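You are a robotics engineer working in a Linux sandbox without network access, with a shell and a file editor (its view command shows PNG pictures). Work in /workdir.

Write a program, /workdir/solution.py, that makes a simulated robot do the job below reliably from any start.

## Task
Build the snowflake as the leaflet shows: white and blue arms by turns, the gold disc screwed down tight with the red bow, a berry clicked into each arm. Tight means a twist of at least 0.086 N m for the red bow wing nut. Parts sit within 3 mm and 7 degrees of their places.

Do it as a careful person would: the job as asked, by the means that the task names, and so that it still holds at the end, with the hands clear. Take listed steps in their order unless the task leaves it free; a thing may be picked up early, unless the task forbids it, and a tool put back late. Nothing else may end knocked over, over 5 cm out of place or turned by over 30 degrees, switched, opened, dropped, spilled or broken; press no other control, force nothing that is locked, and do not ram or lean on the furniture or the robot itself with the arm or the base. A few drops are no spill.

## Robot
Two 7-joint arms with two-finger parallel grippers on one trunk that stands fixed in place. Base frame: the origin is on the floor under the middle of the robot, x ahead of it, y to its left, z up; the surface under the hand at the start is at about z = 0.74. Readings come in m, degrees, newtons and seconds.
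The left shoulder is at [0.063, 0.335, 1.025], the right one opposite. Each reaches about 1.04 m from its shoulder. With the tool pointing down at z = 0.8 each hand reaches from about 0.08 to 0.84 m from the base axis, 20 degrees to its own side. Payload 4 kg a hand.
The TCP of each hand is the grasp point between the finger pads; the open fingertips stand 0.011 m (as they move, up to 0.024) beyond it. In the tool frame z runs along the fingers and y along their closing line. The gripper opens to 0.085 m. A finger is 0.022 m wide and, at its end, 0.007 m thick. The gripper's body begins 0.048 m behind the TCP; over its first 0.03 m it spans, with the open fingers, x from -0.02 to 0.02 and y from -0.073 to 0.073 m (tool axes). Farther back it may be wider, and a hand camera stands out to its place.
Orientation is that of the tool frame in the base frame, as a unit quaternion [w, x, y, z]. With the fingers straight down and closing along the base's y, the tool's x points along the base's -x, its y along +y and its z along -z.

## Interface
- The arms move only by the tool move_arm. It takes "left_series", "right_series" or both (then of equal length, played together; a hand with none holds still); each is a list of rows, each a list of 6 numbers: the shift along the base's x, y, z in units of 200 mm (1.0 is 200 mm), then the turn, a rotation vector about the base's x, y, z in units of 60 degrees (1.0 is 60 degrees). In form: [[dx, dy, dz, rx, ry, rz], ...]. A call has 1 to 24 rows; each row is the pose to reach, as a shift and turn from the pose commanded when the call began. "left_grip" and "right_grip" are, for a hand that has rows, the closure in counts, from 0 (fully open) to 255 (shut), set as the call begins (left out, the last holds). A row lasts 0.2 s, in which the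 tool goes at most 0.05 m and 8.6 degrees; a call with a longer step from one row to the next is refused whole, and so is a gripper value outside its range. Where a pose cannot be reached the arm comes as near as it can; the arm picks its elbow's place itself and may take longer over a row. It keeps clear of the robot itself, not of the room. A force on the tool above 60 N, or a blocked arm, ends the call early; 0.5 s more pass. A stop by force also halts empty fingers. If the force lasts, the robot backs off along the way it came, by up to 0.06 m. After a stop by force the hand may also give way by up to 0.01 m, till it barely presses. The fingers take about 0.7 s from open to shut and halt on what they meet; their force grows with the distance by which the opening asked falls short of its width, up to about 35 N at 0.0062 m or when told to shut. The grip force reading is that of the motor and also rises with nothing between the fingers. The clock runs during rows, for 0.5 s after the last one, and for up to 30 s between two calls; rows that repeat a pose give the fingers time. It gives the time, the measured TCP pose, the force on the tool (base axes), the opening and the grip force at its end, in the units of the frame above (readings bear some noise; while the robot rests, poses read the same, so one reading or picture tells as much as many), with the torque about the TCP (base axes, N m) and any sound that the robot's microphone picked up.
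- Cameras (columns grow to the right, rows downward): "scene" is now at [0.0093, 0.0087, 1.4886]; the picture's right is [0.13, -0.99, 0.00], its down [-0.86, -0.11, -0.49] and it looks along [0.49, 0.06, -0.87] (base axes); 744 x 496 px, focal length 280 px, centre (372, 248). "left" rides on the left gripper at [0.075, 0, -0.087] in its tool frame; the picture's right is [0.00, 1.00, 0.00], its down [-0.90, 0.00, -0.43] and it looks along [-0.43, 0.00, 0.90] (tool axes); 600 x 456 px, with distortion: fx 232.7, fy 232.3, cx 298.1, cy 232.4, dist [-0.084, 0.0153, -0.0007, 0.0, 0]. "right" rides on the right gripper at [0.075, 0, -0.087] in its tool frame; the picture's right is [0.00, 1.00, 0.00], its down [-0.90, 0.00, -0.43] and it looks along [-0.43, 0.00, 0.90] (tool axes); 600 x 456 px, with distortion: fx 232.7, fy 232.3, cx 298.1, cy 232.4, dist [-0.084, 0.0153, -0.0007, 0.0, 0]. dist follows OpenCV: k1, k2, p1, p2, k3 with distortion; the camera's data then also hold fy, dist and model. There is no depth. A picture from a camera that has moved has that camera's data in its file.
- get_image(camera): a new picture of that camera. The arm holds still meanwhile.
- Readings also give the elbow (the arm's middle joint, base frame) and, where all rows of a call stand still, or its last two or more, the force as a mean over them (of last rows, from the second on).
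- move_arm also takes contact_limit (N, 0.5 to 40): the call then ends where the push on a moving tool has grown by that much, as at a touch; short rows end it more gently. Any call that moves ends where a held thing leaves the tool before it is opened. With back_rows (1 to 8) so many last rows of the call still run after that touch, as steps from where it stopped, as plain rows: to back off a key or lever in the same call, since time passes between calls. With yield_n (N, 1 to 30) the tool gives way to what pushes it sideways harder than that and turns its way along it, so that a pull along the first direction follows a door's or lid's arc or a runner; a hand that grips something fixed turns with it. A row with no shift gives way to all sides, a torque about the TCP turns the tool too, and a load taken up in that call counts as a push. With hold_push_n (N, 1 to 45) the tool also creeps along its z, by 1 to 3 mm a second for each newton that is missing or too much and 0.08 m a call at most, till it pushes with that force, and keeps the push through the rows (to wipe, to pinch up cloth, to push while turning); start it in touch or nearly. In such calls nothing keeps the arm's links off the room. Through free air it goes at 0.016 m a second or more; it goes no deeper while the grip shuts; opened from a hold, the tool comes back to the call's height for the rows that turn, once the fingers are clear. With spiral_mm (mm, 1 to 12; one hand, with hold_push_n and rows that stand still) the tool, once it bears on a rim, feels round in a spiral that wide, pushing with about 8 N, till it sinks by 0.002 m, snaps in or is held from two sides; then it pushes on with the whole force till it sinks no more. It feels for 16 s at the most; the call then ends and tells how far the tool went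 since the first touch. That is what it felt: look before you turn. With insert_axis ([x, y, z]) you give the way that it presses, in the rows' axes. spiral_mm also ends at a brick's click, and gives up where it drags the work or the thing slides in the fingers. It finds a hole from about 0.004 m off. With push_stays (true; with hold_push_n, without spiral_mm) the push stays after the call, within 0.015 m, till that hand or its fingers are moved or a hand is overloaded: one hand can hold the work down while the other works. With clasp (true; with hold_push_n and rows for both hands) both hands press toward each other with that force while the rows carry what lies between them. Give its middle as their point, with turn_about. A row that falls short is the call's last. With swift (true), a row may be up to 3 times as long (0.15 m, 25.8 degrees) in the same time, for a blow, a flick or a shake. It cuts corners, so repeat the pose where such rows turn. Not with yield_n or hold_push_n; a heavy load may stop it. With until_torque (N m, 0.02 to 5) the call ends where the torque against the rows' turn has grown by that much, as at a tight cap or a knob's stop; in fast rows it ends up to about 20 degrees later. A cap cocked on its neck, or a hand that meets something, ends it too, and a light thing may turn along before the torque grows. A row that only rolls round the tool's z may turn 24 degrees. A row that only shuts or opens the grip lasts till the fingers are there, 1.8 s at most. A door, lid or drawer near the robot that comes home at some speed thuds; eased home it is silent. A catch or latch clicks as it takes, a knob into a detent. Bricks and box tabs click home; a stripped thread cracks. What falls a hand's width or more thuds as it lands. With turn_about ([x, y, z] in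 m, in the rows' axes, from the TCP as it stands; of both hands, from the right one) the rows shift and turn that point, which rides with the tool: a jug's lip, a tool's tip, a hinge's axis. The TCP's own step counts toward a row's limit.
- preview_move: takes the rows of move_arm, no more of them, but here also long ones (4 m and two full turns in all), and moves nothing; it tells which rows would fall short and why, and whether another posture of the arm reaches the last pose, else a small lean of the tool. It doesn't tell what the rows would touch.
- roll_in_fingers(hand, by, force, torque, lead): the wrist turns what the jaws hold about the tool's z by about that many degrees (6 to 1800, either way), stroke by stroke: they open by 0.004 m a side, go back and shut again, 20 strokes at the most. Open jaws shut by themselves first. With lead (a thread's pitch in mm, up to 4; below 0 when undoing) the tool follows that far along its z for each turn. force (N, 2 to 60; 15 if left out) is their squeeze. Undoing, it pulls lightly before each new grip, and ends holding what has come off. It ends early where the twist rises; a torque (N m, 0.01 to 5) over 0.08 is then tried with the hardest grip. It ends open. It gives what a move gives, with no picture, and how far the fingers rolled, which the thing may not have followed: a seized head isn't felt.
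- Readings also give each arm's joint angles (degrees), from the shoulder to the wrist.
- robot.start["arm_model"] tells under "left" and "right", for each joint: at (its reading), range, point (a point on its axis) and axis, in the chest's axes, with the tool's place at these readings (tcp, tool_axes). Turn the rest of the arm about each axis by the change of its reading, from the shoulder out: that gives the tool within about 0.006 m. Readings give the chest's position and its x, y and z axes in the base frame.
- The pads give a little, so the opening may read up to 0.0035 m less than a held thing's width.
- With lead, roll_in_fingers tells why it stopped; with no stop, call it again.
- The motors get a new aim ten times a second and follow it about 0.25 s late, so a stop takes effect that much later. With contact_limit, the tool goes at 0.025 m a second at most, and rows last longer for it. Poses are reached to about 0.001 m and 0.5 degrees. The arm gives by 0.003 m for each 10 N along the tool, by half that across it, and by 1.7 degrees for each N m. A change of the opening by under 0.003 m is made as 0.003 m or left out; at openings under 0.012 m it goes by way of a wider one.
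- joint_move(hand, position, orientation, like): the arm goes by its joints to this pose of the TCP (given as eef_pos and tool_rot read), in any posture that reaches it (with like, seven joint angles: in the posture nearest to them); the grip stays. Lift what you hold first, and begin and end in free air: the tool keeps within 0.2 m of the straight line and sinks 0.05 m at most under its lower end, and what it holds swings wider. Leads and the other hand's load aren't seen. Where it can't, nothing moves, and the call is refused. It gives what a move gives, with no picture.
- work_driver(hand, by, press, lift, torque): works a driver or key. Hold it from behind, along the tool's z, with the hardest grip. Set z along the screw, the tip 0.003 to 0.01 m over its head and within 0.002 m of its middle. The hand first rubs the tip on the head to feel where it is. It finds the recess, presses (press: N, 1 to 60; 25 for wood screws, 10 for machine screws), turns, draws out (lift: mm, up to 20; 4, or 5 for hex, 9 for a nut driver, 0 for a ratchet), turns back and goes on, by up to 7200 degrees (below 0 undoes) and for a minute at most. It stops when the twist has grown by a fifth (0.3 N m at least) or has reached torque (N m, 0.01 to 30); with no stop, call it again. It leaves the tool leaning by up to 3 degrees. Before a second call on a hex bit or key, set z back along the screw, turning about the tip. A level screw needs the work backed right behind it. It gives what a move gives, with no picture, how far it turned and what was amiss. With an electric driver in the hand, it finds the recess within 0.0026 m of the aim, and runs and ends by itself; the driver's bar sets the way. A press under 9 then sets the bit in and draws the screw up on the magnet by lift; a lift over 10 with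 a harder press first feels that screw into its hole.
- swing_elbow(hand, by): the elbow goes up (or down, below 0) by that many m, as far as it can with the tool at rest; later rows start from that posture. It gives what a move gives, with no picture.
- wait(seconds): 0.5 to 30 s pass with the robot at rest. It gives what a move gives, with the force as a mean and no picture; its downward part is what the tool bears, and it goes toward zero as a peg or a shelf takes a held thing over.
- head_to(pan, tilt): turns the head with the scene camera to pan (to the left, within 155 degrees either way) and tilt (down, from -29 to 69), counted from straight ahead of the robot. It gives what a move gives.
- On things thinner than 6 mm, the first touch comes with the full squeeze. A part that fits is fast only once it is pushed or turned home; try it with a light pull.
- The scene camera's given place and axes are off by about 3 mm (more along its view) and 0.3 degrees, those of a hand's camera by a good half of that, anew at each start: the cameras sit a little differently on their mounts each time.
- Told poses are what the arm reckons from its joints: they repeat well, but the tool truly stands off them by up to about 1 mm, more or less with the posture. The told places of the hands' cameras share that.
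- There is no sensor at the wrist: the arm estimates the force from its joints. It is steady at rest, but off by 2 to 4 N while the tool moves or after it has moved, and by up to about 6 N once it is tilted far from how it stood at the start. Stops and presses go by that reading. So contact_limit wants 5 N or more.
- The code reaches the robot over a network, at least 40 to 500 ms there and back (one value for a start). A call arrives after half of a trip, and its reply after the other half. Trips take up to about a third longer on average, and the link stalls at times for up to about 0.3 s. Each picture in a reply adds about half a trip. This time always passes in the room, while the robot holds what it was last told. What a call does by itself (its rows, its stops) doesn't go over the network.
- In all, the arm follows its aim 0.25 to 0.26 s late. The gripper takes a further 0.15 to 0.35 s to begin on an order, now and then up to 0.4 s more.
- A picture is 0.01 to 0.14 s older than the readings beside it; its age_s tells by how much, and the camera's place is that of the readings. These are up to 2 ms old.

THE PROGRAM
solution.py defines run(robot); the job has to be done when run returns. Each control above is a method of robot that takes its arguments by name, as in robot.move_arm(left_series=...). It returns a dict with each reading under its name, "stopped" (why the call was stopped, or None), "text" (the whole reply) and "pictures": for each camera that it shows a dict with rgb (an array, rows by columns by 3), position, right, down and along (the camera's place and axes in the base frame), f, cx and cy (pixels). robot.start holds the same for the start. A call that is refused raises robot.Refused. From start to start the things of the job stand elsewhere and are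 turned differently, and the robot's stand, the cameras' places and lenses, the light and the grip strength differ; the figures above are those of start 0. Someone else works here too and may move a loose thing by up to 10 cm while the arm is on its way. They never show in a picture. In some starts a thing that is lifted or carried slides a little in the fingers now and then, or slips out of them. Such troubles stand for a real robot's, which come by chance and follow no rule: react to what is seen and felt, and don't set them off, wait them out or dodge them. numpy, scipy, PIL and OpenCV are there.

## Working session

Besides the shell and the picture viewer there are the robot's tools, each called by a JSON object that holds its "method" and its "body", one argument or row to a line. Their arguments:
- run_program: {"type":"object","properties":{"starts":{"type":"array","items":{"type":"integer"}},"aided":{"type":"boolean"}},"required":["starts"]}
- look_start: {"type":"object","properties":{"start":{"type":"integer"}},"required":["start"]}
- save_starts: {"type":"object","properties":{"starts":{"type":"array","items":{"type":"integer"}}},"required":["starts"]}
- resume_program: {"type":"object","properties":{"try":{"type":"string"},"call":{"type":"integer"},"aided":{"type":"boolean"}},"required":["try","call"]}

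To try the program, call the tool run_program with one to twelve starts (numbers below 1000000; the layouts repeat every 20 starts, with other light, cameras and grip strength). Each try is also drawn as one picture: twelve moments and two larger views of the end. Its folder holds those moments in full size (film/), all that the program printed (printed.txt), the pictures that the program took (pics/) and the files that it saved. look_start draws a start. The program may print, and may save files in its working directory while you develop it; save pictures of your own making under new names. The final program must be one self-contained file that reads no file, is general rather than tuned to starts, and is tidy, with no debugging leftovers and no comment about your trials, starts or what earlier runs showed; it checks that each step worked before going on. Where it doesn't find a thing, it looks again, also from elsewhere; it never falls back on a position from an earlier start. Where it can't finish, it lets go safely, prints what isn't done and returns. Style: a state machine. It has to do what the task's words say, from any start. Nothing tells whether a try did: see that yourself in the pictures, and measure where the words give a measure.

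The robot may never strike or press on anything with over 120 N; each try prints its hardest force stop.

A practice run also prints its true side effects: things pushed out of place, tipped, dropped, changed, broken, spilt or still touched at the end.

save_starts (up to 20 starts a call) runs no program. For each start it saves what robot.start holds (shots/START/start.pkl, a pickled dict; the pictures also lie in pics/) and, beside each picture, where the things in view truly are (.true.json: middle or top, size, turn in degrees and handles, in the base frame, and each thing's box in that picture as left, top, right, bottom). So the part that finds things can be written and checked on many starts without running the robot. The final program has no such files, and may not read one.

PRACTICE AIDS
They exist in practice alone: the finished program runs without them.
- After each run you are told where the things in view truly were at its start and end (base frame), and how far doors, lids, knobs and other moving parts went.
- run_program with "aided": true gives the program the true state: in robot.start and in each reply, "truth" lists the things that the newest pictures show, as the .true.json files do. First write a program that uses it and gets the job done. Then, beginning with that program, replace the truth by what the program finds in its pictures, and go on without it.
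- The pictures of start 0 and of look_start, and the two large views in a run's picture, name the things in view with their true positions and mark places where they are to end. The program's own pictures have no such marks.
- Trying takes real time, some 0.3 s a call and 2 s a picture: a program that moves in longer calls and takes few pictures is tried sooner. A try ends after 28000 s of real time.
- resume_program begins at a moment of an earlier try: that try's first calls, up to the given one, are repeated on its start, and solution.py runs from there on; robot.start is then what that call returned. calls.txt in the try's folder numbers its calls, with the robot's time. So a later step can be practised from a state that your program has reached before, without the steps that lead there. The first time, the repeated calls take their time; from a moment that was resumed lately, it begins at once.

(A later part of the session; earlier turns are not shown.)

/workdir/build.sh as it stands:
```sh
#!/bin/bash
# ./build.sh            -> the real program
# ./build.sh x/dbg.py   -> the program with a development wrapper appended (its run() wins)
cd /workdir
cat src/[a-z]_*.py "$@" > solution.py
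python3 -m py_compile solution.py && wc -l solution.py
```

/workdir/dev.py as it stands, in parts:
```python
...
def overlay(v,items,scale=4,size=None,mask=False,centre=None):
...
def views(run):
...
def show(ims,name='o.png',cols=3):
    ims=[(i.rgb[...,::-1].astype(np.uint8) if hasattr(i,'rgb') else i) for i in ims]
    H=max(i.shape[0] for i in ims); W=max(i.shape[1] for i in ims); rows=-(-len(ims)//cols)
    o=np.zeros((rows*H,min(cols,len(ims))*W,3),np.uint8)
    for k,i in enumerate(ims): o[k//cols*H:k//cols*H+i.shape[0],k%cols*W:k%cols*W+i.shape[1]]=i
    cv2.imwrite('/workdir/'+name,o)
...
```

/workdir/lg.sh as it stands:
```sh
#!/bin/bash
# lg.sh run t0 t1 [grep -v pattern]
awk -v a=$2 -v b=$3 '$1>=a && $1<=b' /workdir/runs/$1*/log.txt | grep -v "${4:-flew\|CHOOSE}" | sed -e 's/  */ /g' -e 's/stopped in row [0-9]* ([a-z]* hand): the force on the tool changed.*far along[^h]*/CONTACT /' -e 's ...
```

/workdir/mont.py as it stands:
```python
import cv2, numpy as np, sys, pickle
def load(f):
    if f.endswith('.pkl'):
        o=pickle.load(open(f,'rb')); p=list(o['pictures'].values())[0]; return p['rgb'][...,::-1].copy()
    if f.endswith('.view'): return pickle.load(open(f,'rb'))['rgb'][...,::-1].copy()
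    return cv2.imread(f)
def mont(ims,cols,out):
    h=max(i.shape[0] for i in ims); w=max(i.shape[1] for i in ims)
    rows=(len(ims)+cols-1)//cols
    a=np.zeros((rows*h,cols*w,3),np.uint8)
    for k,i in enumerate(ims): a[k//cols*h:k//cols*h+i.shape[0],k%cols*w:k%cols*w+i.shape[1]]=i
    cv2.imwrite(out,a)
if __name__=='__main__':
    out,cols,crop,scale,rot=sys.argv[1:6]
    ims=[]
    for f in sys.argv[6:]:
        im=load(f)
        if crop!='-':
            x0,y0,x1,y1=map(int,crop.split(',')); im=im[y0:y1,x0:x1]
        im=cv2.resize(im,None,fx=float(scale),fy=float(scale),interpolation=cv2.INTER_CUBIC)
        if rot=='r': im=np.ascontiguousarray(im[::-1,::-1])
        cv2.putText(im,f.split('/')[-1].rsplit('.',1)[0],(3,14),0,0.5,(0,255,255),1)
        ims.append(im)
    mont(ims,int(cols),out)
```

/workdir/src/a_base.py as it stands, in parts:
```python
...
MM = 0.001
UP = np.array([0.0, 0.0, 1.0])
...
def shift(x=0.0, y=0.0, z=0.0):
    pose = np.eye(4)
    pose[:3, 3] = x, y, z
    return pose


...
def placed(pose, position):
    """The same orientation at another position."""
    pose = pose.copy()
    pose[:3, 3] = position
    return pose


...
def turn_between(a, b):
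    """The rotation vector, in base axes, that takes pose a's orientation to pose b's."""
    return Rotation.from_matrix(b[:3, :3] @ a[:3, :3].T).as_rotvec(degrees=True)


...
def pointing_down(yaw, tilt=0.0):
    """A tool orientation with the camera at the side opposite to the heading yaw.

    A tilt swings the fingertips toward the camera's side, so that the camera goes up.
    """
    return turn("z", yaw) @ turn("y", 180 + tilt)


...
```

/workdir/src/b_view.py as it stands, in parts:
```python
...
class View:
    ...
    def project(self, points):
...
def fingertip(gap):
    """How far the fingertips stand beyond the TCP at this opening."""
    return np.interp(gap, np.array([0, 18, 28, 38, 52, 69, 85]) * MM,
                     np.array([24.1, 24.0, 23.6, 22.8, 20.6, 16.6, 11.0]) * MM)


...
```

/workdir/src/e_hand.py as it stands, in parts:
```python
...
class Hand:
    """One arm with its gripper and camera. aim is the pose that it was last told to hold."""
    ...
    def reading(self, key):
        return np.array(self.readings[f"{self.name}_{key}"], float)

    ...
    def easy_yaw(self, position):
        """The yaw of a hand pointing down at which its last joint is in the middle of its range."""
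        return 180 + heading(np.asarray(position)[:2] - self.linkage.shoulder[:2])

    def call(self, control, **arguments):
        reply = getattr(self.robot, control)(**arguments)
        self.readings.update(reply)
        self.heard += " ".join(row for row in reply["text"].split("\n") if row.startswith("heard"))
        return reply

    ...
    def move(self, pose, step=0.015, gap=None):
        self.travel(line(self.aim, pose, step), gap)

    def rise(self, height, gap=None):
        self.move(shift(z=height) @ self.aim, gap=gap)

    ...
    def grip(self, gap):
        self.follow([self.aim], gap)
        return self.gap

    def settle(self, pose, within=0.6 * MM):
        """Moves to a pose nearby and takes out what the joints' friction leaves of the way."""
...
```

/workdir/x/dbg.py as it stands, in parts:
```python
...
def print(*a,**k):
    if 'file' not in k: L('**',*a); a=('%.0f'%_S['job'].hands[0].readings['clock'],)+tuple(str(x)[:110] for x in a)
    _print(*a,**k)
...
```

```bash
cd /workdir && ./lg.sh 025_start68 945 1150 "flew\|CHOOSE\|seat"; head -c 600 runs/025_start68/calls.txt; ls runs/025_start68
```

```text
 949.0 look 148 call 727 right [526.2 -50.1 870.6] ypr[31.3 -0.3 179.7] gap 0.0849
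 949.0 saw missing []
 949.0 sight ('arm', 2) [-0.7 -1.7 0.4] ypr[-1.9 -0.2 -0.2] m 0.96 seen 0.73
 949.0 sight ('arm', 0) [-1. 0.3 0.8] ypr[-0.8 -0.3 0.5] m 0.94 seen 0.76
 949.0 sight ('arm', 4) [-1.5 -0.1 -0.3] ypr[-0.8 -0.2 -0.1] m 0.97 seen 0.71
 949.0 sight ('arm', 1) [-0.9 -0.1 0.9] ypr[-0.2 0.4 -0.1] m 0.97 seen 0.75
 949.0 sight ('arm', 5) [-0.8 0.1 1. ] ypr[-0.2 0.2 0.7] m 0.97 seen 0.73
 949.0 sight ('arm', 3) [-1.1 -1.4 -0.3] ypr[-1.3 -0.2 -0.1] m 0.98 seen 0.71
 949.0 sight ('disc', 0) [1. 0.4 0.1] ypr[-0. -0.2 -0.5] m 0.82 seen 0.68
 949.0 sight ('bow', 0) [-0.3 0.1 0.9] ypr[-176.2 0.5 0.2] m 0.86 seen 1.00
 949.0 sight ('berry', 0) [1.5 -0.1 7.3] ypr[0. -0. 0.] m 0.83 seen 1.00
 949.0 sight ('berry', 1) [-0.2 -0.3 -0.4] ypr[0. 0. 0.] m 1.00 seen 1.00
 949.0 sight ('berry', 2) [-0.2 -0.2 -0.3] ypr[0. -0. -0.] m 1.00 seen 1.00
 949.0 sight ('berry', 3) [0. -0.1 -0.6] ypr[-0. -0. -0.] m 1.00 seen 1.00
 949.0 sight ('berry', 4) [-0.2 0.1 0.2] ypr[-0. -0. 0.] m 1.00 seen 1.00
 949.0 sight ('berry', 5) [-0.1 0.1 -0.5] ypr[-0. 0. -0.] m 1.00 seen 1.00
 955.3 look 149 call 730 right [526.4 -49.5 870.9] ypr[-79. -0.3 179.9] gap 0.0849
 955.3 saw missing []
 955.3 sight ('berry', 0) [0.8 -0.4 7.7] ypr[-0. -0. -0.] m 0.71 seen 1.00
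 964.6 look 150 call 734 right [527.2 -50.2 871. ] ypr[140.9 -0.3 179.8] gap 0.0849
 964.6 saw missing []
 964.6 sight ('berry', 0) [0.3 0.3 8.2] ypr[0. 0. 0.] m 0.86 seen 1.00
 964.6 SEARCH call 734 cpu 77
 970.8 look 151 call 737 right [567.4 -120.5 890.8] ypr[22.9 -0.2 179.8] gap 0.0849
 970.8 saw ber[609, -49, 775]t73 missing []
 970.8 plan berry [608.9 -49.5 774.6] ypr[-166.6 73. 0.1] d0.21 left cost 2.9 g0.0 key ('berry', 0) tool [596.1 -52.5 791. ] ypr[13.4 -55. 180. ] place [606.2 -50.2 774.5] ypr[0. 0. 0.]
 970.8 APPROACH call 737 cpu 79
 982.2 look 152 call 742 left [594.8 -51.9 840.2] ypr[13.7 -55. 179.4] gap 0.0239
 982.2 saw ber[612, -50, 775]t73 missing []
 982.2 plan berry [611.8 -50. 774.6] ypr[140.4 73. -0. ] d0.19 right cost 2.7 g0.0 key ('berry', 0) tool [601.6 -41.6 790.9] ypr[-39.6 -55. 180. ] place [606.2 -50.2 774.5] ypr[0. 0. 0.]
 982.2 APPROACH call 742 cpu 80
 982.2 swing
 999.0 look 153 call 748 right [600.3 -41.4 840.8] ypr[-39.8 -55.3 179.8] gap 0.0239
 999.0 saw ber[611, -52, 775]t73 missing []
 999.0 plan berry [610.9 -52. 774.6] ypr[-141.4 73. 0.1] d0.18 left cost 2.9 g0.0 key ('berry', 0) tool [600.6 -60.3 791. ] ypr[38.4 -55. 180. ] place [606.2 -50.2 774.5] ypr[0. 0. 0.]
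 999.0 APPROACH call 748 cpu 81
1011.7 look 154 call 753 left [599.7 -60.4 840.3] ypr[38.4 -55. 179.9] gap 0.0236
1011.7 saw ber[612, -49, 775]t73 missing []
1011.7 plan berry [611.6 -49.1 774.6] ypr[-146.8 73. -0. ] d0.19 left cost 1.1 g0.0 key ('berry', 0) tool [600.5 -56.4 791. ] ypr[33.2 -55. 180. ] place [606.2 -50.2 774.5] ypr[0. 0. 0.]
1011.7 PICK call 753 cpu 82
1017.1 sink 28.1 of 28.0 [0.8 0.9 1.2] None heard: snap
1017.1 look 155 call 757 left [599.1 -56.8 790.4] ypr[33.1 -54.9 179.9] gap 0.0236
1018.6 grip 12.0 -> 15.5 19.5
1020.1 look 156 call 760 left [599.1 -56.6 840.5] ypr[33.1 -54.9 179.9] gap 0.0155
1020.1 held [-6.2 -0. 20.5] ypr[179.8 -18.1 179.3] m 0.42 [0.86 0.02]
1020.1 PLACE call 760 cpu 82
1030.6 look 157 call 764 left [593.9 -49.6 816.3] ypr[179.8 18.2 178.9] gap 0.0155
1030.6 held [-5.6 0.2 21.5] ypr[-179.7 -18.1 178.9] m 0.65 [0.92 0.43]
1032.0 look 158 call 766 left [594.2 -51.5 807.3] ypr[179.8 18.2 178.9] gap 0.0155
1032.0 held [-5.6 0.2 21.5] ypr[-179.7 -18.1 178.9] m 0.52 [0.94 0.18]
1033.5 look 159 call 768 left [594.1 -50.3 807.3] ypr[179.8 18.2 178.9] gap 0.0155
1033.5 held [-5.6 0.2 21.5] ypr[-179.7 -18.1 178.9] m 0.54 [0.97 0.17]
1035.8 sink 10.1 of 10.0 [0.5 0. 1.2] None heard: snap
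1039.3 push 3.5 22 N False [594.3 -49.9 794. ] ypr[179.9 18.3 178.9] peak [4, 5, 6, 3]
1040.6 grip 24.0 -> 24.5 0.8
1042.0 look 160 call 776 left [593.8 -50.8 844.3] ypr[179.8 18.3 178.9] gap 0.0245
1042.0 saw ber[497, -134, 757]t73 ber[607, -49, 775]t72 missing []
1042.0 plan berry [607.4 -49.3 774.6] ypr[-179.3 71.7 0.1] d0.17 left cost 2.5 g0.0 key ('berry', 0) tool [594.2 -49.5 790.9] ypr[0.7 -55. 180. ] place [606.2 -50.2 774.5] ypr[0. 0. 0.]
1042.0 APPROACH call 776 cpu 84
1052.2 look 161 call 780 left [592.6 -49.6 840.8] ypr[1.2 -54.9 179.1] gap 0.0245
1052.2 saw ber[603, -50, 775]t71 missing []
1052.2 plan berry [603.3 -49.7 774.6] ypr[-179.7 71.4 -0. ] d0.19 left cost 2.0 g0.0 key ('berry', 0) tool [590.1 -49.8 790.9] ypr[0.3 -55. 180. ] place [606.2 -50.2 774.5] ypr[0. 0. 0.]
1052.2 PICK call 780 cpu 85
1052.2 swing
1062.1 sink 27.3 of 28.0 [0.7 -0.5 3. ] None 
1062.1 look 162 call 786 left [588.7 -51. 790.7] ypr[0.2 -54.9 179.7] gap 0.0245
1064.0 grip 12.0 -> 15.2 20.2
1065.5 look 163 call 789 left [589.1 -51.2 840.7] ypr[0.2 -54.9 179.7] gap 0.0152
1065.5 held [-4. 0.1 19.7] ypr[-178.5 -15.9 178.6] m 0.91 [0.86 0.95]
1065.5 PLACE call 789 cpu 85
1074.9 look 164 call 793 left [597.4 -50.9 817. ] ypr[-178.7 15.8 178.8] gap 0.0152
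1074.9 held [-4. 0.1 19.7] ypr[-178.5 -15.9 178.6] m 0.76 [0.84 0.68]
1076.1 look 165 call 795 left [597. -52.2 805.9] ypr[-178.7 15.9 178.8] gap 0.0152
1076.1 held [-4. 0.1 19.7] ypr[-178.5 -15.9 178.6] m 0.69 [0.7 0.68]
1077.5 look 166 call 797 left [597.1 -50.3 806.9] ypr[-178.7 15.8 178.8] gap 0.0152
1077.5 held [-4. 0.1 19.7] ypr[-178.5 -15.9 178.6] m 0.69 [0.57 0.8 ]
1078.9 look 167 call 799 left [596.9 -51.5 806.1] ypr[-178.7 15.8 178.8] gap 0.0152
1078.9 held [-4. 0.1 19.7] ypr[-178.5 -15.9 178.6] m 0.68 [0.65 0.7 ]
1081.1 sink 0.6 of 10.0 [0.2 0.5 3. ] CONTACT he tool got 
1081.1 ** place: the berry's stem does not find the hole
1081.1 RECOVER call 800 cpu 86
1082.2 look 168 call 802 left [597. -51.2 835. ] ypr[-178.7 15.8 178.8] gap 0.0152
1082.2 held [-4.2 0.2 19.6] ypr[-178.2 -12.6 178.3] m 0.87 [0.74 1. ]
1082.2 saw missing ['berry']
1082.2 PLACE call 802 cpu 87
1082.2 swing
1088.5 look 169 call 806 left [597. -50.2 816.8] ypr[-178.7 12.7 178.8] gap 0.0152
1088.5 held [-4.2 0.2 19.6] ypr[-178.2 -12.6 178.3] m 0.77 [0.61 0.92]
1089.7 look 170 call 808 left [597. -51. 806.4] ypr[-178.8 12.7 178.8] gap 0.0152
1089.7 held [-4.2 0.2 19.6] ypr[-178.2 -12.6 178.3] m 0.81 [0.84 0.78]
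1091.6 sink 0.9 of 10.0 [0.6 0. 2.2] CONTACT he tool got 
1091.6 ** place: the berry's stem does not find the hole
1091.6 RECOVER call 809 cpu 87
1092.6 look 171 call 811 left [596.5 -51.1 834.9] ypr[-178.7 12.7 178.8] gap 0.0152
1092.6 held [-4.2 0.2 19.6] ypr[-178.2 -12.6 178.3] m 0.92 [0.87 0.98]
1092.6 saw missing ['berry']
1092.6 PLACE call 811 cpu 89
1095.8 look 172 call 814 left [597.1 -50.8 816.8] ypr[-178.9 12.7 178.3] gap 0.0152
1095.8 held [-4.2 0.2 19.6] ypr[-178.2 -12.6 178.3] m 0.76 [0.55 0.95]
1097.1 look 173 call 816 left [598.3 -51.1 806.7] ypr[-178.9 12.7 178.3] gap 0.0152
1097.1 held [-4.2 0.2 19.6] ypr[-178.2 -12.6 178.3] m 0.80 [0.84 0.76]
1099.1 sink 1.1 of 10.0 [0.5 -0.2 1.8] CONTACT he tool got 
1099.1 ** place: the berry's stem does not find the hole
1099.1 RECOVER call 817 cpu 89
1100.2 look 174 call 819 left [598.6 -51.5 834.2] ypr[-178.9 12.7 178.3] gap 0.0152
1100.2 held [-4.2 0.2 19.6] ypr[-178.2 -12.6 178.3] m 0.92 [0.87 0.98]
1100.2 saw missing ['berry']
1100.2 PLACE call 819 cpu 90
1111.3 look 175 call 823 left [525.4 -213.8 794.9] ypr[3. -58.6 175.6] gap 0.0152
1111.3 held [-6.2 0.3 20.2] ypr[-178.9 -12.7 179.1] m 0.82 [0.68 0.95]
1113.5 sink 23.8 of 23.9 [0.8 1.8 2.6] None 
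1114.9 grip 24.0 -> 23.9 0.0
1116.4 look 176 call 827 left [525.4 -213.6 821.8] ypr[3. -58.6 175.6] gap 0.0239
1116.4 saw ber[539, -215, 757]t73 missing []
1116.4 plan berry [538.7 -215. 756.6] ypr[179. 73.3 0.1] d0.18 left cost 1.6 g0.0 key ('berry', 0) tool [525.5 -214.8 773. ] ypr[-1.2 -55. 180. ] place [606.2 -50.2 774.5] ypr[0. 0. 0.]
1116.4 APPROACH call 827 cpu 91
1116.4 swing
1124.0 look 177 call 831 left [523.2 -215.2 821.5] ypr[-1. -55. 179.8] gap 0.0239
1124.0 saw ber[538, -216, 757]t72 missing []
1124.0 plan berry [538.4 -215.7 756.6] ypr[179.3 71.8 0.1] d0.19 left cost 1.4 g0.0 key ('berry', 0) tool [525.2 -215.5 773. ] ypr[-0.8 -55. 180. ] place [606.2 -50.2 774.5] ypr[0. 0. 0.]
1124.0 PICK call 831 cpu 92
1130.3 sink 28.0 of 28.0 [1. 1.1 2.4] None 
1130.3 look 178 call 836 left [523.8 -215.8 772.6] ypr[-1. -55.1 179.7] gap 0.0239
1131.8 grip 12.0 -> 15.2 19.2
1133.3 look 179 call 839 left [524.1 -215.4 822.6] ypr[-1. -55. 179.8] gap 0.0152
1133.3 held [-2.5 0.1 18.3] ypr[179.8 -17.3 179.5] m 0.92 [0.84 1. ]
1133.3 PLACE call 839 cpu 92
1142.5 look 180 call 843 left [598.4 -50.9 816. ] ypr[180. 17.4 179.5] gap 0.0152
1142.5 held [-2.5 0.1 18.3] ypr[179.8 -17.3 179.5] m 0.90 [0.78 1. ]
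1143.7 look 181 call 845 left [598.1 -49.9 804.6] ypr[179.5 17.4 179.5] gap 0.0152
1143.7 held [-2.5 0.1 18.3] ypr[179.8 -17.3 179.5] m 0.67 [0.65 0.69]
1145.2 look 182 call 847 left [599.2 -50.2 805.1] ypr[179.5 17.4 179.5] gap 0.0152
1145.2 held [-2.5 0.1 18.3] ypr[179.8 -17.3 179.5] m 0.69 [0.49 0.88]
1147.3 sink 1.4 of 10.0 [-0.2 1.3 1.8] CONTACT he tool got 
1147.3 ** place: the berry's stem does not find the hole
1147.3 RECOVER call 848 cpu 93
1148.6 look 183 call 850 left [599.6 -49.9 834.7] ypr[179.5 17.4 179.5] gap 0.0152
1148.6 held [-2.5 0.1 18.3] ypr[179.8 -17.3 179.5] m 0.72 [0.59 0.83]
1148.6 saw missing ['berry']
1148.6 PLACE call 850 cpu 94
1148.6 swing
1 0.3 s preview_move
2 5.6 s move_arm
3 7.2 s move_arm
4 7.5 s preview_move
5 12.8 s move_arm
6 14.5 s move_arm
7 15.7 s head_to
8 15.9 s get_image
9 17.9 s preview_move
10 22.5 s move_arm
11 22.8 s get_image
12 23.8 s preview_move
13 27.4 s move_arm
14 27.6 s get_image
15 28.6 s preview_move
16 32.2 s move_arm
17 32.4 s get_image
18 33.4 s preview_move
19 36.3 s move_arm
20 36.5 s get_image
21 38.3 s preview_move
22 41.0 s move_arm
23 41.2 s get_image
24 43.2 s preview_move
25 45.8 s move_arm
26 46.1 s preview_move
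27 50.0 s move_arm
28 50.1 s get_image
29 51.1 s preview_move
30 54.8 s move_abench.pkl
calls.txt
film
film.png
log.txt
pics
printed.txt
solution.py
views.pkl
```

```bash
cd /workdir && ./lg.sh 025_start68 576 655 "flew\|CHOOSE\|seat\|RECOVER\|saw"; ./lg.sh 025_start61 735 790 "flew\|CHOOSE\|seat\|RECOVER\|saw"; ./lg.sh 025_start61 1070 1100 | grep "sight.*berry"; cat > x/t20.py <<'EOF'
from dev import *
V=views('025_start68')
ims=[]
for i in (82,83,84,85,86,88,148,149,150):
    v=V[i]; c=v.project(np.array([.608,-.051,.775]))
    ims.append(overlay(v,[],scale=4,size=100,centre=c))
show(ims,cols=5)
EOF
./py x/t20.py
```

```text
 576.9 look 85 call 441 left [605.2 -50.6 835.8] ypr[-34.9 -0.1 179.7] gap 0.0527
 576.9 FASTEN call 441 cpu 41
 580.1 look 86 call 444 left [605.5 -49.6 849.6] ypr[-35.2 -0. 179.9] gap 0.0496
 580.1 sight ('berry', 0) [0.3 1. 3.5] ypr[-0. -0. 0.] m 1.00 seen 1.00
 591.1 ** fasten: the left hand was stopped: it fell short
 593.8 grip 53.0 -> 52.7 0.1
 594.9 ** recover: the left hand was stopped: it fell short
 595.8 look 87 call 459 left [604.7 -50.2 835.2] ypr[-35.1 0. 180. ] gap 0.0527
 595.8 FASTEN call 459 cpu 43
 599.5 look 88 call 462 left [605.4 -49.9 848.9] ypr[-34.6 -0.2 179.6] gap 0.0499
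 599.5 sight ('berry', 0) [-0.9 -0.7 2.9] ypr[0. -0. -0.] m 1.00 seen 1.00
 610.5 ** fasten: the left hand was stopped: it fell short
 613.0 grip 53.0 -> 52.7 0.0
 614.1 ** recover: the left hand was stopped: it fell short
 615.2 look 89 call 477 left [604.1 -52.1 835.8] ypr[-35.1 0.1 -179.8] gap 0.0527
 615.2 FASTEN call 477 cpu 45
 618.6 look 90 call 480 left [604. -51.8 847.9] ypr[-35.1 -0.1 179.8] gap 0.0496
 618.6 sight ('berry', 0) [0.4 0.6 1.3] ypr[-0. -0. 0.] m 1.00 seen 1.00
 627.8 ** fasten: the left hand was stopped: it fell short
 630.1 grip 53.0 -> 52.7 0.0
 631.2 ** recover: the left hand was stopped: it fell short
 632.1 look 91 call 493 left [604.9 -50.5 835. ] ypr[-35.1 0.1 179.7] gap 0.0527
 632.1 FASTEN call 493 cpu 46
 635.3 look 92 call 496 left [605.9 -50.3 846.7] ypr[-35.1 0.1 179.7] gap 0.0499
 635.3 sight ('berry', 0) [0.6 0.9 1.3] ypr[-0. 0. 0.] m 1.00 seen 1.00
 646.3 ** fasten: the left hand was stopped: it fell short
 649.1 grip 53.0 -> 53.3 0.2
 650.2 ** recover: the left hand was stopped: it fell short
 651.2 look 93 call 511 left [605.6 -50.9 835.7] ypr[-35. 0.1 179.9] gap 0.0533
 651.2 plan berry [626.7 124. 770.5] ypr[0. 0. 0.] d0.27 left cost 0.6 g0.0 key ('berry', 1) tool [626.7 124. 790. ] ypr[-60. 0. 180.] place [568. 20.1 774.5] ypr[0. 0. 0.]
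 651.2 APPROACH call 511 cpu 48
 736.0 grip 53.0 -> 53.2 0.0
 736.9 ** recover: the left hand was stopped: it fell short
 737.9 look 118 call 601 left [539.7 -27.7 835.5] ypr[-37.2 -0.3 -179.9] gap 0.0532
 737.9 FASTEN call 601 cpu 62
 740.6 look 119 call 604 left [540.5 -27.5 848.6] ypr[-37.2 0. 179.8] gap 0.0504
 740.6 sight ('berry', 2) [-0.4 0. 3.3] ypr[0. -0. -0.] m 1.00 seen 1.00
 750.6 ** fasten: the left hand was stopped: it fell short
 753.1 grip 53.0 -> 53.2 0.1
 754.1 ** recover: the left hand was stopped: it fell short
 755.1 look 120 call 619 left [540.4 -28.7 835.7] ypr[-37.2 -0.3 179.8] gap 0.0532
 755.1 FASTEN call 619 cpu 63
 757.5 look 121 call 622 left [539.3 -28.7 847.9] ypr[-37.2 0.1 -179.8] gap 0.0504
 757.5 sight ('berry', 2) [-0.4 0.2 3.4] ypr[0. -0. -0.] m 1.00 seen 1.00
 767.1 ** fasten: the left hand was stopped: it fell short
 769.7 grip 53.0 -> 52.5 0.0
 770.7 ** recover: the left hand was stopped: it fell short
 771.7 look 122 call 637 left [540.8 -28.9 835.5] ypr[-37.3 -0.1 -179.7] gap 0.0525
 771.7 FASTEN call 637 cpu 63
 774.0 look 123 call 640 left [540.9 -29. 848. ] ypr[-37.3 -0. -179.7] gap 0.0497
 774.0 sight ('berry', 2) [0. 0.7 4.1] ypr[0. -0. -0.] m 1.00 seen 1.00
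 784.4 ** fasten: the left hand was stopped: it fell short
 786.8 grip 53.0 -> 52.5 0.0
 787.8 ** recover: the left hand was stopped: it fell short
 788.8 look 124 call 656 left [541.5 -28.9 835.4] ypr[-37.3 -0. -179.8] gap 0.0525
 788.8 plan berry [774.7 137.3 747.5] ypr[-141.3 73.3 -0.1] d0.19 left cost 4.1 g1.9 key None tool [770.7 134.1 766.8] ypr[38.9 -15. 180. ] place [628.8 135.5 757.1] ypr[-120. 71. 0.]
 788.8 APPROACH call 656 cpu 66
1072.5 sight ('berry', 5) [-0.1 0.3 0.4] ypr[0. 0. 0.] m 1.00 seen 1.00
1075.3 sight ('berry', 1) [-0.3 -0.1 -0.7] ypr[0. 0. -0.] m 1.00 seen 1.00
1075.3 sight ('berry', 0) [-0.2 -0.5 -2.8] ypr[-0. 0. 0.] m 1.00 seen 1.00
1075.3 sight ('berry', 2) [-0.4 -0.3 4. ] ypr[0. -0. -0.] m 0.94 seen 1.00
1075.3 sight ('berry', 3) [-0. -0.1 0.7] ypr[0. 0. 0.] m 1.00 seen 1.00
1075.3 sight ('berry', 4) [0. 0.1 0.7] ypr[-0. -0. 0.] m 1.00 seen 1.00
1075.3 sight ('berry', 5) [-0.2 0.1 -0.2] ypr[0. -0. -0.] m 1.00 seen 1.00
1081.8 sight ('berry', 2) [-0.2 0.2 4.2] ypr[0. 0. -0.] m 1.00 seen 1.00
1090.8 sight ('berry', 2) [0.4 0.1 0.9] ypr[-0. -0. 0.] m 1.00 seen 1.00
```

View /workdir/o.png

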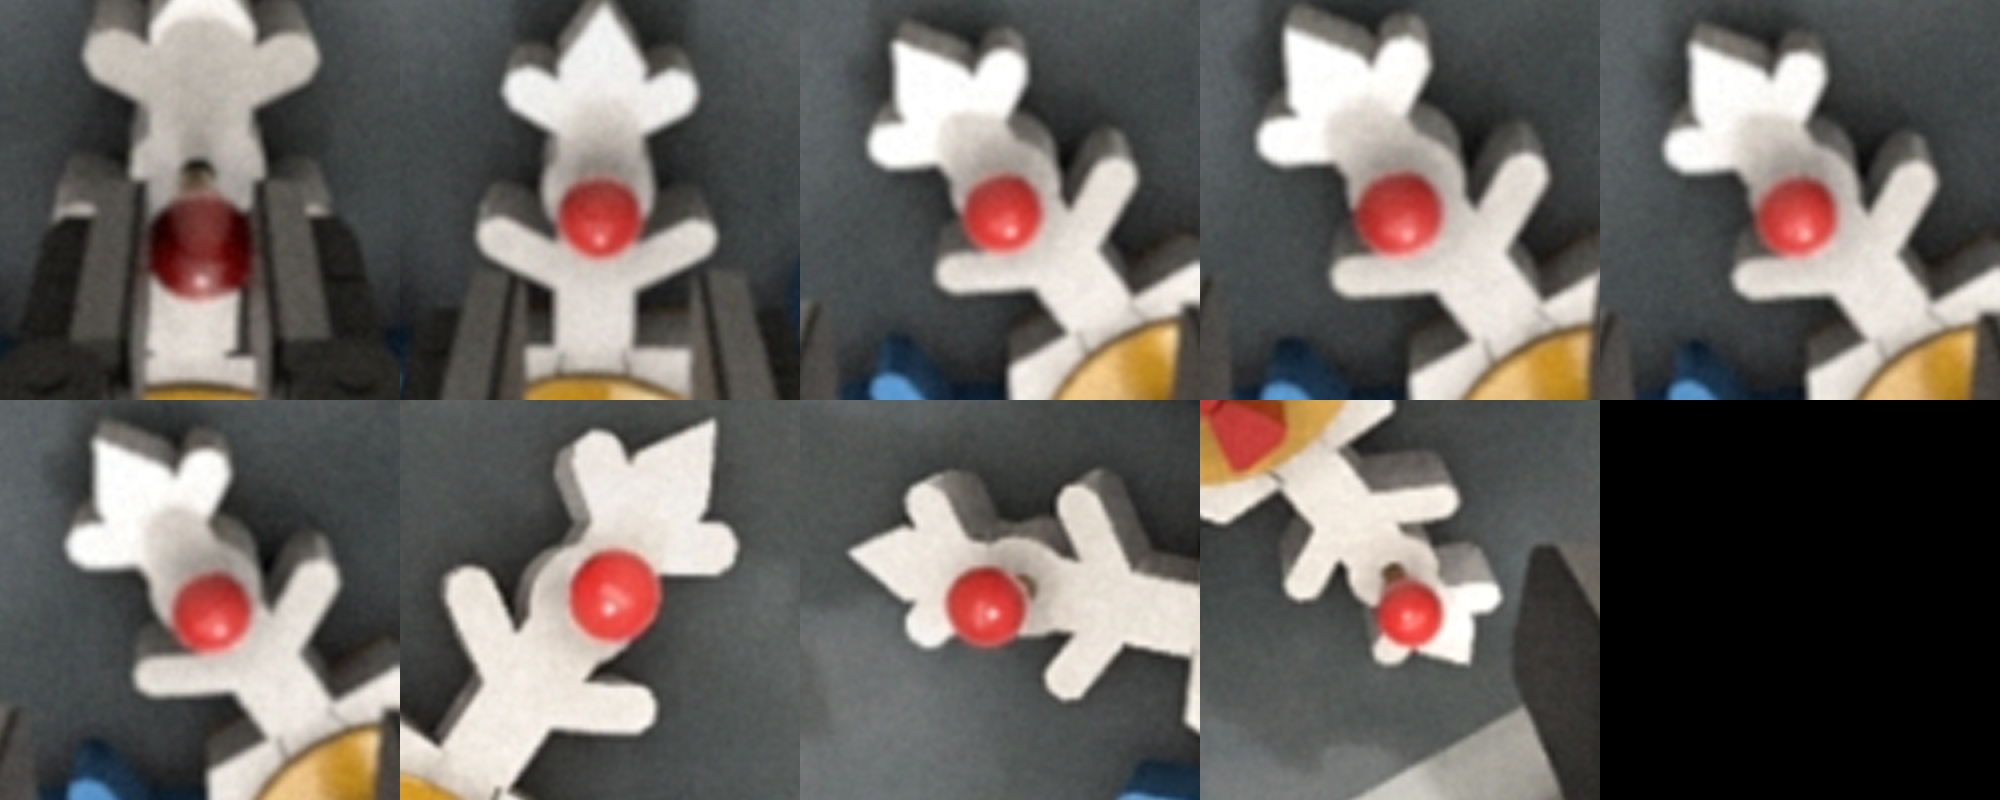

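```bash
cd /workdir && cat > x/e_press.py <<'EOF'


np.set_printoptions(precision=1, suppress=True, linewidth=200)
def run(robot):
    r=dict(robot.start); print([k for k in r if 'left' not in k and 'right' not in k])
    r['pictures']={'left':robot.get_image(camera='left')['pictures']['left']}
    h=Hand(robot,'left',r)
    point=np.array([537.4,-28.3,778.1+7.6])*MM
    over=placed(pointing_down(h.easy_yaw(point)),point+UP*(fingertip(0)+5*MM))
    h.move(shift(z=0.01)@over,gap=0.0); h.grip(0.0); h.move(over); h.settle(over); h.rise(-2*MM)
    p0=h.pose; f0=h.reading('force')
    for i in range(16):
        h.call('move_arm',left_series=[[0,0,-2.5/200,0,0,0]])
        print(i,(h.pose-p0)[:3,3]*1e3,h.reading('force')-f0,h.reading('wrist_torque').round(2).tolist(),turn_between(p0,h.pose),h.heard,h.gap)
        if h.heard or (h.reading('force')-f0)[2]>32: break
EOF
./build.sh x/e_press.py
```

```text
2112 solution.py
```

{"method": "resume_program", "body": {
  "try": "025_start61",
  "call": 565
}}

```text
start 61: the program ran to its end; ended at 716 s after 14 calls; force stops 0; side effects: flake berry is still touched; picture: runs/026_start61/film.png
truly, at the start (base frame, m): white snowflake arm middle [0.606, 0.245, 0.758], turned 49.0 degrees; blue snowflake arm middle [0.559, 0.135, 0.758], turned -90.0 degrees; white snowflake arm middle [0.559, 0.065, 0.758], turned -90.0 degrees; blue snowflake arm middle [0.522, -0.236, 0.758], turned -26.0 degrees; white snowflake arm middle [0.56, -0.335, 0.758], turned -90.0 degrees; blue snowflake arm middle [0.627, -0.472, 0.756], turned -142.0 degrees; gold cover disc middle [0.68, -0.29, 0.756], turned -90.0 degrees; red berry peg middle [0.645, 0.153, 0.757], turned 110.0 degrees; red berry peg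 middle [0.705, 0.204, 0.757], turned -63.0 degrees; red berry peg middle [0.751, 0.2, 0.746], turned -92.0 degrees; red berry peg middle [0.779, 0.141, 0.746], turned -4.0 degrees; red berry peg middle [0.678, 0.105, 0.765], turned -90.0 degrees; red berry peg middle [0.72, 0.113, 0.757], turned 162.0 degrees; red bow wing nut middle [0.646, -0.379, 0.756], turned 149.0 degrees; snowflake hub middle [0.578, -0.1, 0.769], turned -90.0 degrees; snowflake work board middle [0.588, -0.1, 0.751], turned -90.0 degrees
truly, at the end (base frame, m): white snowflake arm middle [0.541, -0.036, 0.758], turned 30.0 degrees; blue snowflake arm middle [0.614, -0.036, 0.758], turned -30.0 degrees; white snowflake arm middle [0.541, -0.161, 0.758], turned 150.0 degrees; blue snowflake arm middle [0.505, -0.099, 0.758], turned 90.0 degrees; white snowflake arm middle [0.648, -0.101, 0.758], turned -91.0 degrees; blue snowflake arm middle [0.612, -0.162, 0.758], turned -151.0 degrees; gold cover disc middle [0.577, -0.1, 0.774], turned -89.0 degrees; red berry peg middle [0.538, -0.03, 0.768], turned -73.0 degrees; red berry peg middle [0.716, 0.21, 0.757], turned 26.0 degrees; red berry peg middle [0.618, -0.029, 0.769], turned -90.0 degrees; red berry peg middle [0.657, -0.101, 0.769], turned -76.0 degrees; red bow wing nut middle [0.577, -0.099, 0.788], turned -84.0 degrees; snowflake hub middle [0.577, -0.099, 0.769], turned -91.0 degrees; snowflake work board middle [0.588, -0.1, 0.751], turned -90.0 degrees; snowflake leaflet middle [0.886, -0.117, 0.873], turned -96.0 degrees
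['stopped', 'text', 'clock', 'chest position', 'chest axes', 'head pan, tilt', 'taken', 'pictures', 'arm_model']
0 [-0.1 -0.1 -1.7] [-1.8 -0.5  0.5] [0.41, 0.05, 0.31] [0. 0. 0.]  0.0
1 [ 0.4 -0.8 -1.9] [-2.1 -0.2  4.4] [0.41, 0.06, 0.31] [-0.  -0.1 -0. ]  0.0
2 [ 1.2 -1.  -2.2] [-3.  -0.5  6.9] [0.39, -0.17, 0.38] [-0.2 -0.2  0. ]  0.0
3 [ 1.9 -1.5 -2.5] [-2.4 -0.2  9.5] [0.19, -0.06, 0.36] [-0.2 -0.3 -0. ]  0.0
4 [ 1.9 -1.9 -3. ] [-1.8 -0.2 13. ] [0.14, 0.05, 0.42] [-0.4 -0.5 -0. ]  0.0
5 [ 2.  -3.1 -3.5] [-2.5  0.1 16.9] [0.19, 0.04, 0.42] [-0.4 -0.6 -0. ]  0.0
6 [ 2.1 -3.6 -3.4] [-2.9  0.1 19.8] [0.17, 0.04, 0.4] [-0.5 -0.7 -0. ]  0.0
7 [ 2.5 -3.9 -3.6] [-3.2 -0.2 22.2] [0.2, 0.11, 0.4] [-0.6 -0.8 -0.1]  0.0
8 [ 1.5 -2.1 -7.2] [-4.   1.3 20.9] [0.55, 0.16, 0.29] [-0.3 -0.5  0. ] heard: snap 0.0
```

```bash
cd /workdir && python3 - <<'EOF'
s=open('x/e_press.py').read()
s=s.replace("h.call('move_arm',left_series=[[0,0,-2.5/200,0,0,0]])","d=(p0-h.pose)[:3,3]/0.2; w=turn_between(h.pose,p0)/60; h.call('move_arm',left_series=[[d[0],d[1],-2.5/200,*w]])")
open('x/e_press2.py','w').write(s)
EOF
./build.sh x/e_press2.py
```

```text
2112 solution.py
```

{"method": "resume_program", "body": {
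  "try": "025_start61",
  "call": 565
}}

```text
start 61: the program ran to its end; ended at 712 s after 10 calls; force stops 0; side effects: flake berry is still touched; picture: runs/027_start61/film.png
truly, at the start (base frame, m): white snowflake arm middle [0.606, 0.245, 0.758], turned 49.0 degrees; blue snowflake arm middle [0.559, 0.135, 0.758], turned -90.0 degrees; white snowflake arm middle [0.559, 0.065, 0.758], turned -90.0 degrees; blue snowflake arm middle [0.522, -0.236, 0.758], turned -26.0 degrees; white snowflake arm middle [0.56, -0.335, 0.758], turned -90.0 degrees; blue snowflake arm middle [0.627, -0.472, 0.756], turned -142.0 degrees; gold cover disc middle [0.68, -0.29, 0.756], turned -90.0 degrees; red berry peg middle [0.645, 0.153, 0.757], turned 110.0 degrees; red berry peg middle [0.705, 0.204, 0.757], turned -63.0 degrees; red berry peg middle [0.751, 0.2, 0.746], turned -92.0 degrees; red berry peg middle [0.779, 0.141, 0.746], turned -4.0 degrees; red berry peg middle [0.678, 0.105, 0.765], turned -90.0 degrees; red berry peg middle [0.72, 0.113, 0.757], turned 162.0 degrees; red bow wing nut middle [0.646, -0.379, 0.756], turned 149.0 degrees; snowflake hub middle [0.578, -0.1, 0.769], turned -90.0 degrees; snowflake work board middle [0.588, -0.1, 0.751], turned -90.0 degrees
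truly, at the end (base frame, m): white snowflake arm middle [0.541, -0.036, 0.758], turned 30.0 degrees; blue snowflake arm middle [0.614, -0.036, 0.758], turned -30.0 degrees; white snowflake arm middle [0.541, -0.161, 0.758], turned 150.0 degrees; blue snowflake arm middle [0.505, -0.099, 0.758], turned 90.0 degrees; white snowflake arm middle [0.648, -0.101, 0.758], turned -91.0 degrees; blue snowflake arm middle [0.612, -0.162, 0.758], turned -151.0 degrees; gold cover disc middle [0.577, -0.1, 0.774], turned -89.0 degrees; red berry peg middle [0.537, -0.029, 0.768], turned -73.0 degrees; red berry peg middle [0.716, 0.21, 0.757], turned 26.0 degrees; red berry peg middle [0.618, -0.029, 0.769], turned -90.0 degrees; red berry peg middle [0.657, -0.101, 0.769], turned -75.0 degrees; red bow wing nut middle [0.577, -0.099, 0.788], turned -83.0 degrees; snowflake hub middle [0.577, -0.099, 0.769], turned -91.0 degrees; snowflake work board middle [0.588, -0.1, 0.751], turned -90.0 degrees; snowflake leaflet middle [0.886, -0.117, 0.873], turned -96.0 degrees
['stopped', 'text', 'clock', 'chest position', 'chest axes', 'head pan, tilt', 'taken', 'pictures', 'arm_model']
0 [-0.1  0.  -1.7] [-1.9 -0.1  0. ] [0.36, 0.04, 0.32] [0. 0. 0.]  0.0
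1 [ 0.3 -0.5 -1.8] [-2.3  0.2  4. ] [0.37, 0.05, 0.33] [-0.1 -0.2  0. ]  0.0
2 [ 0.2 -0.6 -2.1] [-1.8  0.1  6. ] [0.28, -0.01, 0.38] [-0.1 -0.2  0.1]  0.0
3 [ 0.8 -0.2 -3. ] [-1.8 -1.6  7. ] [0.35, 0.0, 0.38] [-0.1 -0.1 -0. ]  0.0
4 [ 0.1  0.2 -7.1] [-1.3  0.1  6.7] [0.2, -0.06, 0.19] [-0.2  0.1 -0. ] heard: snap 0.0
```

```bash
cd /workdir && ./lg.sh 025_start63 365 470 "flew\|CHOOSE\|seat\|RECOVER"; ./lg.sh 025_start65 335 440 "flew\|CHOOSE\|seat\|RECOVER"
```

```text
 365.8 look 56 call 216 right [377.8 -50.2 820.2] ypr[140.4 -0.1 179.4] gap 0.0291
 365.8 held [0.4 0.4 29.4] ypr[140.1 -0.2 179.7] m 0.79 [0.69 1. ]
 370.0 sink 23.7 of 26.5 [-0.5 -0.4 5.5] None 
 372.5 grip 42.0 -> 41.2 0.0
 374.2 look 57 call 222 right [377.3 -50.7 846.5] ypr[140.1 0.2 179.6] gap 0.0412
 374.2 sight ('disc', 0) [-1. 0.6 1.9] ypr[-0. 0.9 -0.3] m 0.88 seen 0.99
 374.2 plan bow [441.3 -422.2 742.6] ypr[-150.9 8.5 -14.9] d0.22 right cost 2.7 g1.0 key ('bow', 0) tool [441.3 -430.5 769.6] ypr[-58.7 14.7 -171.2] place [378.5 -49.9 781. ] ypr[0.1 0. 0. ]
 374.2 APPROACH call 222 cpu 31
 383.4 look 58 call 226 right [440.7 -429.8 819.4] ypr[-58.7 14.9 -171.2] gap 0.0532
 383.4 saw bow[441, -422, 745]t14 missing []
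 383.4 plan bow [440.8 -422.5 745.5] ypr[-142.2 0.6 -14.2] d0.17 right cost 2.4 g1.0 key ('bow', 0) tool [444.8 -428.1 772.9] ypr[-52.1 14.2 -179.4] place [378.5 -49.9 781. ] ypr[0.1 0. 0. ]
 383.4 PICK call 226 cpu 32
 389.6 sink 28.1 of 28.0 [-2.2 -1.6 1.3] None 
 389.6 look 59 call 230 right [444.6 -427.5 772.7] ypr[-52.1 14. -179.3] gap 0.0532
 392.6 grip 39.0 -> 35.6 4.0
 392.6 ** pick: the fingers did not close on the red bow
 394.5 grip 53.0 -> 52.9 0.0
 396.2 look 60 call 235 right [445.5 -428.1 832.7] ypr[-52.1 14.4 -179.2] gap 0.0529
 396.2 saw bow[440, -427, 740]t3 missing []
 396.2 plan none
 400.9 look 61 call 238 right [440.2 -426.7 822.6] ypr[-83.5 0.5 -179.8] gap 0.0848
 400.9 saw bow[440, -428, 740]t1 missing []
 400.9 plan none
 407.7 look 62 call 241 right [438.5 -427. 822.5] ypr[56.1 0.4 179.9] gap 0.0848
 407.7 saw bow[441, -427, 740]t2 missing []
 407.7 ** choose: there is no way to take the red bow
 410.0 look 63 call 243 right [438.1 -427. 834.6] ypr[56.1 0.4 179.9] gap 0.0848
 410.0 saw bow[440, -428, 739]t2 missing []
 410.0 plan none
 419.5 look 64 call 247 right [440.4 -428. 824.7] ypr[-143.4 0.1 -179.9] gap 0.0848
 419.5 saw bow[440, -428, 739]t1 missing []
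 419.5 ** choose: there is no way to take the red bow
 421.6 look 65 call 249 right [440.3 -428. 835.5] ypr[-143.4 0.1 -179.9] gap 0.0848
 421.6 saw bow[440, -428, 739]t2 missing []
 421.6 plan none
 432.6 look 66 call 253 right [439.8 -428. 824.8] ypr[116.4 0.3 179.9] gap 0.0848
 432.6 saw bow[440, -427, 740]t2 missing []
 432.6 ** choose: there is no way to take the red bow
 434.7 look 67 call 255 right [439.2 -428. 835.3] ypr[116.4 0.3 179.9] gap 0.0848
 434.7 saw bow[440, -428, 738]t2 missing []
 434.7 plan none
 441.6 look 68 call 258 right [440.4 -427.7 824.9] ypr[-14. -0.1 180. ] gap 0.0848
 441.6 saw bow[441, -427, 741]t2 missing []
 441.6 ** choose: there is no way to take the red bow
 443.8 look 69 call 260 right [439.8 -427.7 834.9] ypr[-14. -0.1 180. ] gap 0.0848
 443.8 saw bow[442, -427, 743]t7 missing []
 443.8 plan bow [442.4 -427. 743.3] ypr[-157.3 5.9 -3.4] d0.19 right cost 5.7 g0.0 key ('bow', 0) tool [440.5 -429.5 769.5] ypr[-66.9 3.4 -174.1] place [378.5 -49.9 781. ] ypr[0.1 0. 0. ]
 443.8 APPROACH call 260 cpu 40
 449.2 look 70 call 263 right [440.5 -428.6 819.8] ypr[-66.8 3.3 -174. ] gap 0.0529
 449.2 saw bow[440, -429, 742]t6 missing []
 449.2 plan none
 449.2 ** approach: there is no way to take the red bow
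 451.5 look 71 call 265 right [440.7 -428.5 835.1] ypr[-66.8 3.3 -174.1] gap 0.0529
 451.5 saw bow[441, -428, 741]t2 missing []
 451.5 plan bow [440.9 -428.1 740.7] ypr[-155.5 2.2 0.3] d0.19 right cost 17.9 g1.0 key None tool [444.8 -438.6 764.3] ypr[117. -50. 176.6] place [497.6 -214.5 749. ] ypr[0. 0. 0.]
 451.5 APPROACH call 265 cpu 46
 466.1 look 72 call 269 right [444.5 -438.7 813.8] ypr[117.2 -49.9 176.5] gap 0.0529
 466.1 saw bow[439, -426, 742]t7 missing []
 466.1 plan none
 466.1 ** approach: there is no way to take the red bow
 468.4 grip 53.0 -> 52.9 0.1
 469.7 look 73 call 272 right [444.7 -439. 835. ] ypr[117.2 -49.9 176.5] gap 0.0529
 469.7 saw bow[440, -426, 742]t5 missing []
 469.7 plan bow [439.8 -426.3 741.5] ypr[-155. 1.1 -4.6] d0.21 right cost 17.2 g1.0 key None tool [443.4 -435.2 766.1] ypr[115.9 -40. 178.5] place [497.6 -214.5 749. ] ypr[0. 0. 0.]
 469.7 APPROACH call 272 cpu 55
 469.7 swing
 338.7 look 64 call 229 right [387.2 -319.8 821.4] ypr[119.4 0.3 165.2] gap 0.0524
 338.7 saw bow[389, -316, 745]t20 missing []
 338.7 plan bow [389.5 -316.1 744.7] ypr[-151.3 9.3 -17.5] d0.18 right cost 1.1 g0.0 key ('bow', 0) tool [389.7 -324.9 769.5] ypr[-58.4 17.2 -170.2] place [378.2 50.3 781. ] ypr[0.2 0. 0. ]
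 338.7 APPROACH call 229 cpu 43
 347.8 look 65 call 233 right [390.6 -324.5 818.7] ypr[-58.6 16.7 -170.4] gap 0.0524
 347.8 saw bow[389, -318, 746]t15 missing []
 347.8 plan bow [388.8 -317.6 746.2] ypr[-140.9 1.5 -15.4] d0.17 right cost 3.1 g1.0 key ('bow', 0) tool [393. -323.9 773.5] ypr[-50.5 15.4 -178.5] place [378.2 50.3 781. ] ypr[0.2 0. 0. ]
 347.8 PICK call 233 cpu 44
 353.4 sink 27.5 of 28.0 [0. -0.2 0.9] None 
 353.4 look 66 call 237 right [393.4 -323.5 772.8] ypr[-50.4 15. -178.1] gap 0.0524
 355.1 grip 39.0 -> 38.9 1.1
 355.1 ** pick: the fingers did not close on the red bow
 356.4 grip 53.0 -> 52.9 0.1
 358.1 look 67 call 241 right [393.7 -323.8 833.2] ypr[-50.5 15.2 -178.4] gap 0.0529
 358.1 saw bow[389, -317, 745]t20 missing []
 358.1 plan bow [388.7 -316.8 745. ] ypr[-151.1 10.8 -17.4] d0.18 right cost 1.7 g1.0 key ('bow', 0) tool [388.4 -326.6 771.5] ypr[-57.7 17. -168.7] place [378.2 50.3 781. ] ypr[0.2 0. 0. ]
 358.1 APPROACH call 241 cpu 45
 361.2 look 68 call 244 right [389.3 -326.5 820. ] ypr[-57.8 16.6 -169.1] gap 0.0529
 361.2 saw bow[388, -318, 745]t17 missing []
 361.2 plan bow [387.8 -318. 745.4] ypr[-142.5 1.1 -16.6] d0.17 right cost 3.6 g2.0 key None tool [392.2 -324.5 771.7] ypr[-142.5 1.1 163.4] place [499.3 -254.8 749. ] ypr[90. 0. 0.]
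 361.2 APPROACH call 244 cpu 51
 372.7 look 69 call 247 right [392.8 -324.3 820.2] ypr[-142.4 1. 163.3] gap 0.0227
 372.7 saw bow[389, -315, 742]t18 missing []
 372.7 plan none
 372.7 ** approach: there is no way to take the red bow
 374.7 look 70 call 249 right [392.3 -324.7 834.8] ypr[-142.4 1. 163.3] gap 0.0227
 374.7 saw bow[389, -316, 741]t16 missing []
 374.7 plan none
 384.9 look 71 call 253 right [388.7 -316.1 824.8] ypr[73.5 -0.2 179.7] gap 0.0848
 384.9 saw bow[388, -317, 744]t21 missing []
 384.9 ** choose: there is no way to take the red bow
 386.8 look 72 call 255 right [389.4 -316.2 835. ] ypr[73.5 -0.2 179.7] gap 0.0848
 386.8 saw bow[388, -318, 743]t22 missing []
 386.8 plan bow [388. -317.9 743. ] ypr[-151.6 10.2 -19.6] d0.19 right cost 10.5 g1.0 key None tool [385.1 -322.1 768.4] ypr[118.4 0. 169.8] place [394.3 -255. 749. ] ypr[120. 0. 0.]
 386.8 APPROACH call 255 cpu 60
 396.8 look 73 call 258 right [385.8 -321.7 818.5] ypr[118.5 0.1 169.4] gap 0.0529
 396.8 saw bow[389, -317, 743]t20 missing []
 396.8 plan bow [389.3 -317.4 743.4] ypr[-150.7 11.9 -15.9] d0.18 right cost 9.8 g1.0 key None tool [385.6 -321.7 768.9] ypr[119.3 0. 168.1] place [394.3 -255. 749. ] ypr[120. 0. 0.]
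 396.8 PICK call 258 cpu 66
 409.2 sink 28.6 of 28.0 [0.7 0.2 -0.9] None 
 409.2 look 74 call 264 right [385.9 -321.3 768.7] ypr[119.4 -0.1 168.2] gap 0.0529
 411.1 grip 39.0 -> 42.1 17.4
 412.6 look 75 call 267 right [385.5 -321.4 818.8] ypr[119.3 0.2 168.4] gap 0.0421
 412.6 held [2. -0. 26.3] ypr[-90.2 -0.3 163.9] m 0.76 [0.76]
 412.6 PLACE call 267 cpu 66
 417.2 look 76 call 270 right [399.5 -251.9 799.5] ypr[29.8 16.1 179.9] gap 0.0421
 417.2 held [2. -0. 26.3] ypr[-90.2 -0.3 163.9] m 0.85 [0.85]
 419.7 sink 25.5 of 27.7 [2.2 0.3 3.6] None 
 422.2 grip 53.0 -> 53.2 0.1
 423.8 look 77 call 275 right [399.8 -251.5 823.3] ypr[29.8 16. 179.8] gap 0.0532
 423.8 saw bow[398, -253, 749]t0 missing []
 423.8 plan bow [397.6 -253.3 749. ] ypr[119. -0. 0.1] d0.17 right cost 1.7 g0.0 key ('bow', 0) tool [397.7 -253.3 775.3] ypr[29. 0.1 -180. ] place [378.2 50.3 781. ] ypr[20.2 0. 0. ]
 423.8 APPROACH call 275 cpu 66
 427.1 look 78 call 278 right [398.5 -252.6 825. ] ypr[29.2 -0.1 179.6] gap 0.0532
 427.1 saw bow[398, -253, 749]t0 missing []
 427.1 plan bow [397.8 -253.3 749. ] ypr[119. -0.1 0. ] d0.18 right cost 1.7 g0.0 key ('bow', 0) tool [397.9 -253.4 775.3] ypr[29. 0. -179.9] place [378.2 50.3 781. ] ypr[20.2 0. 0. ]
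 427.1 PICK call 278 cpu 67
 432.4 sink 27.8 of 28.0 [0.2 -0.4 -0.2] None 
 432.4 look 79 call 282 right [398.5 -252.6 775.3] ypr[29.2 -0. 179.6] gap 0.0532
 434.3 grip 39.0 -> 42.1 18.0
 435.8 look 80 call 285 right [399. -252.9 825.6] ypr[29.2 -0.1 179.6] gap 0.0421
 435.8 held [-0.7 0. 26.2] ypr[-90. 0.3 -180. ] m 0.83 [0.83]
 435.8 PLACE call 285 cpu 67
```

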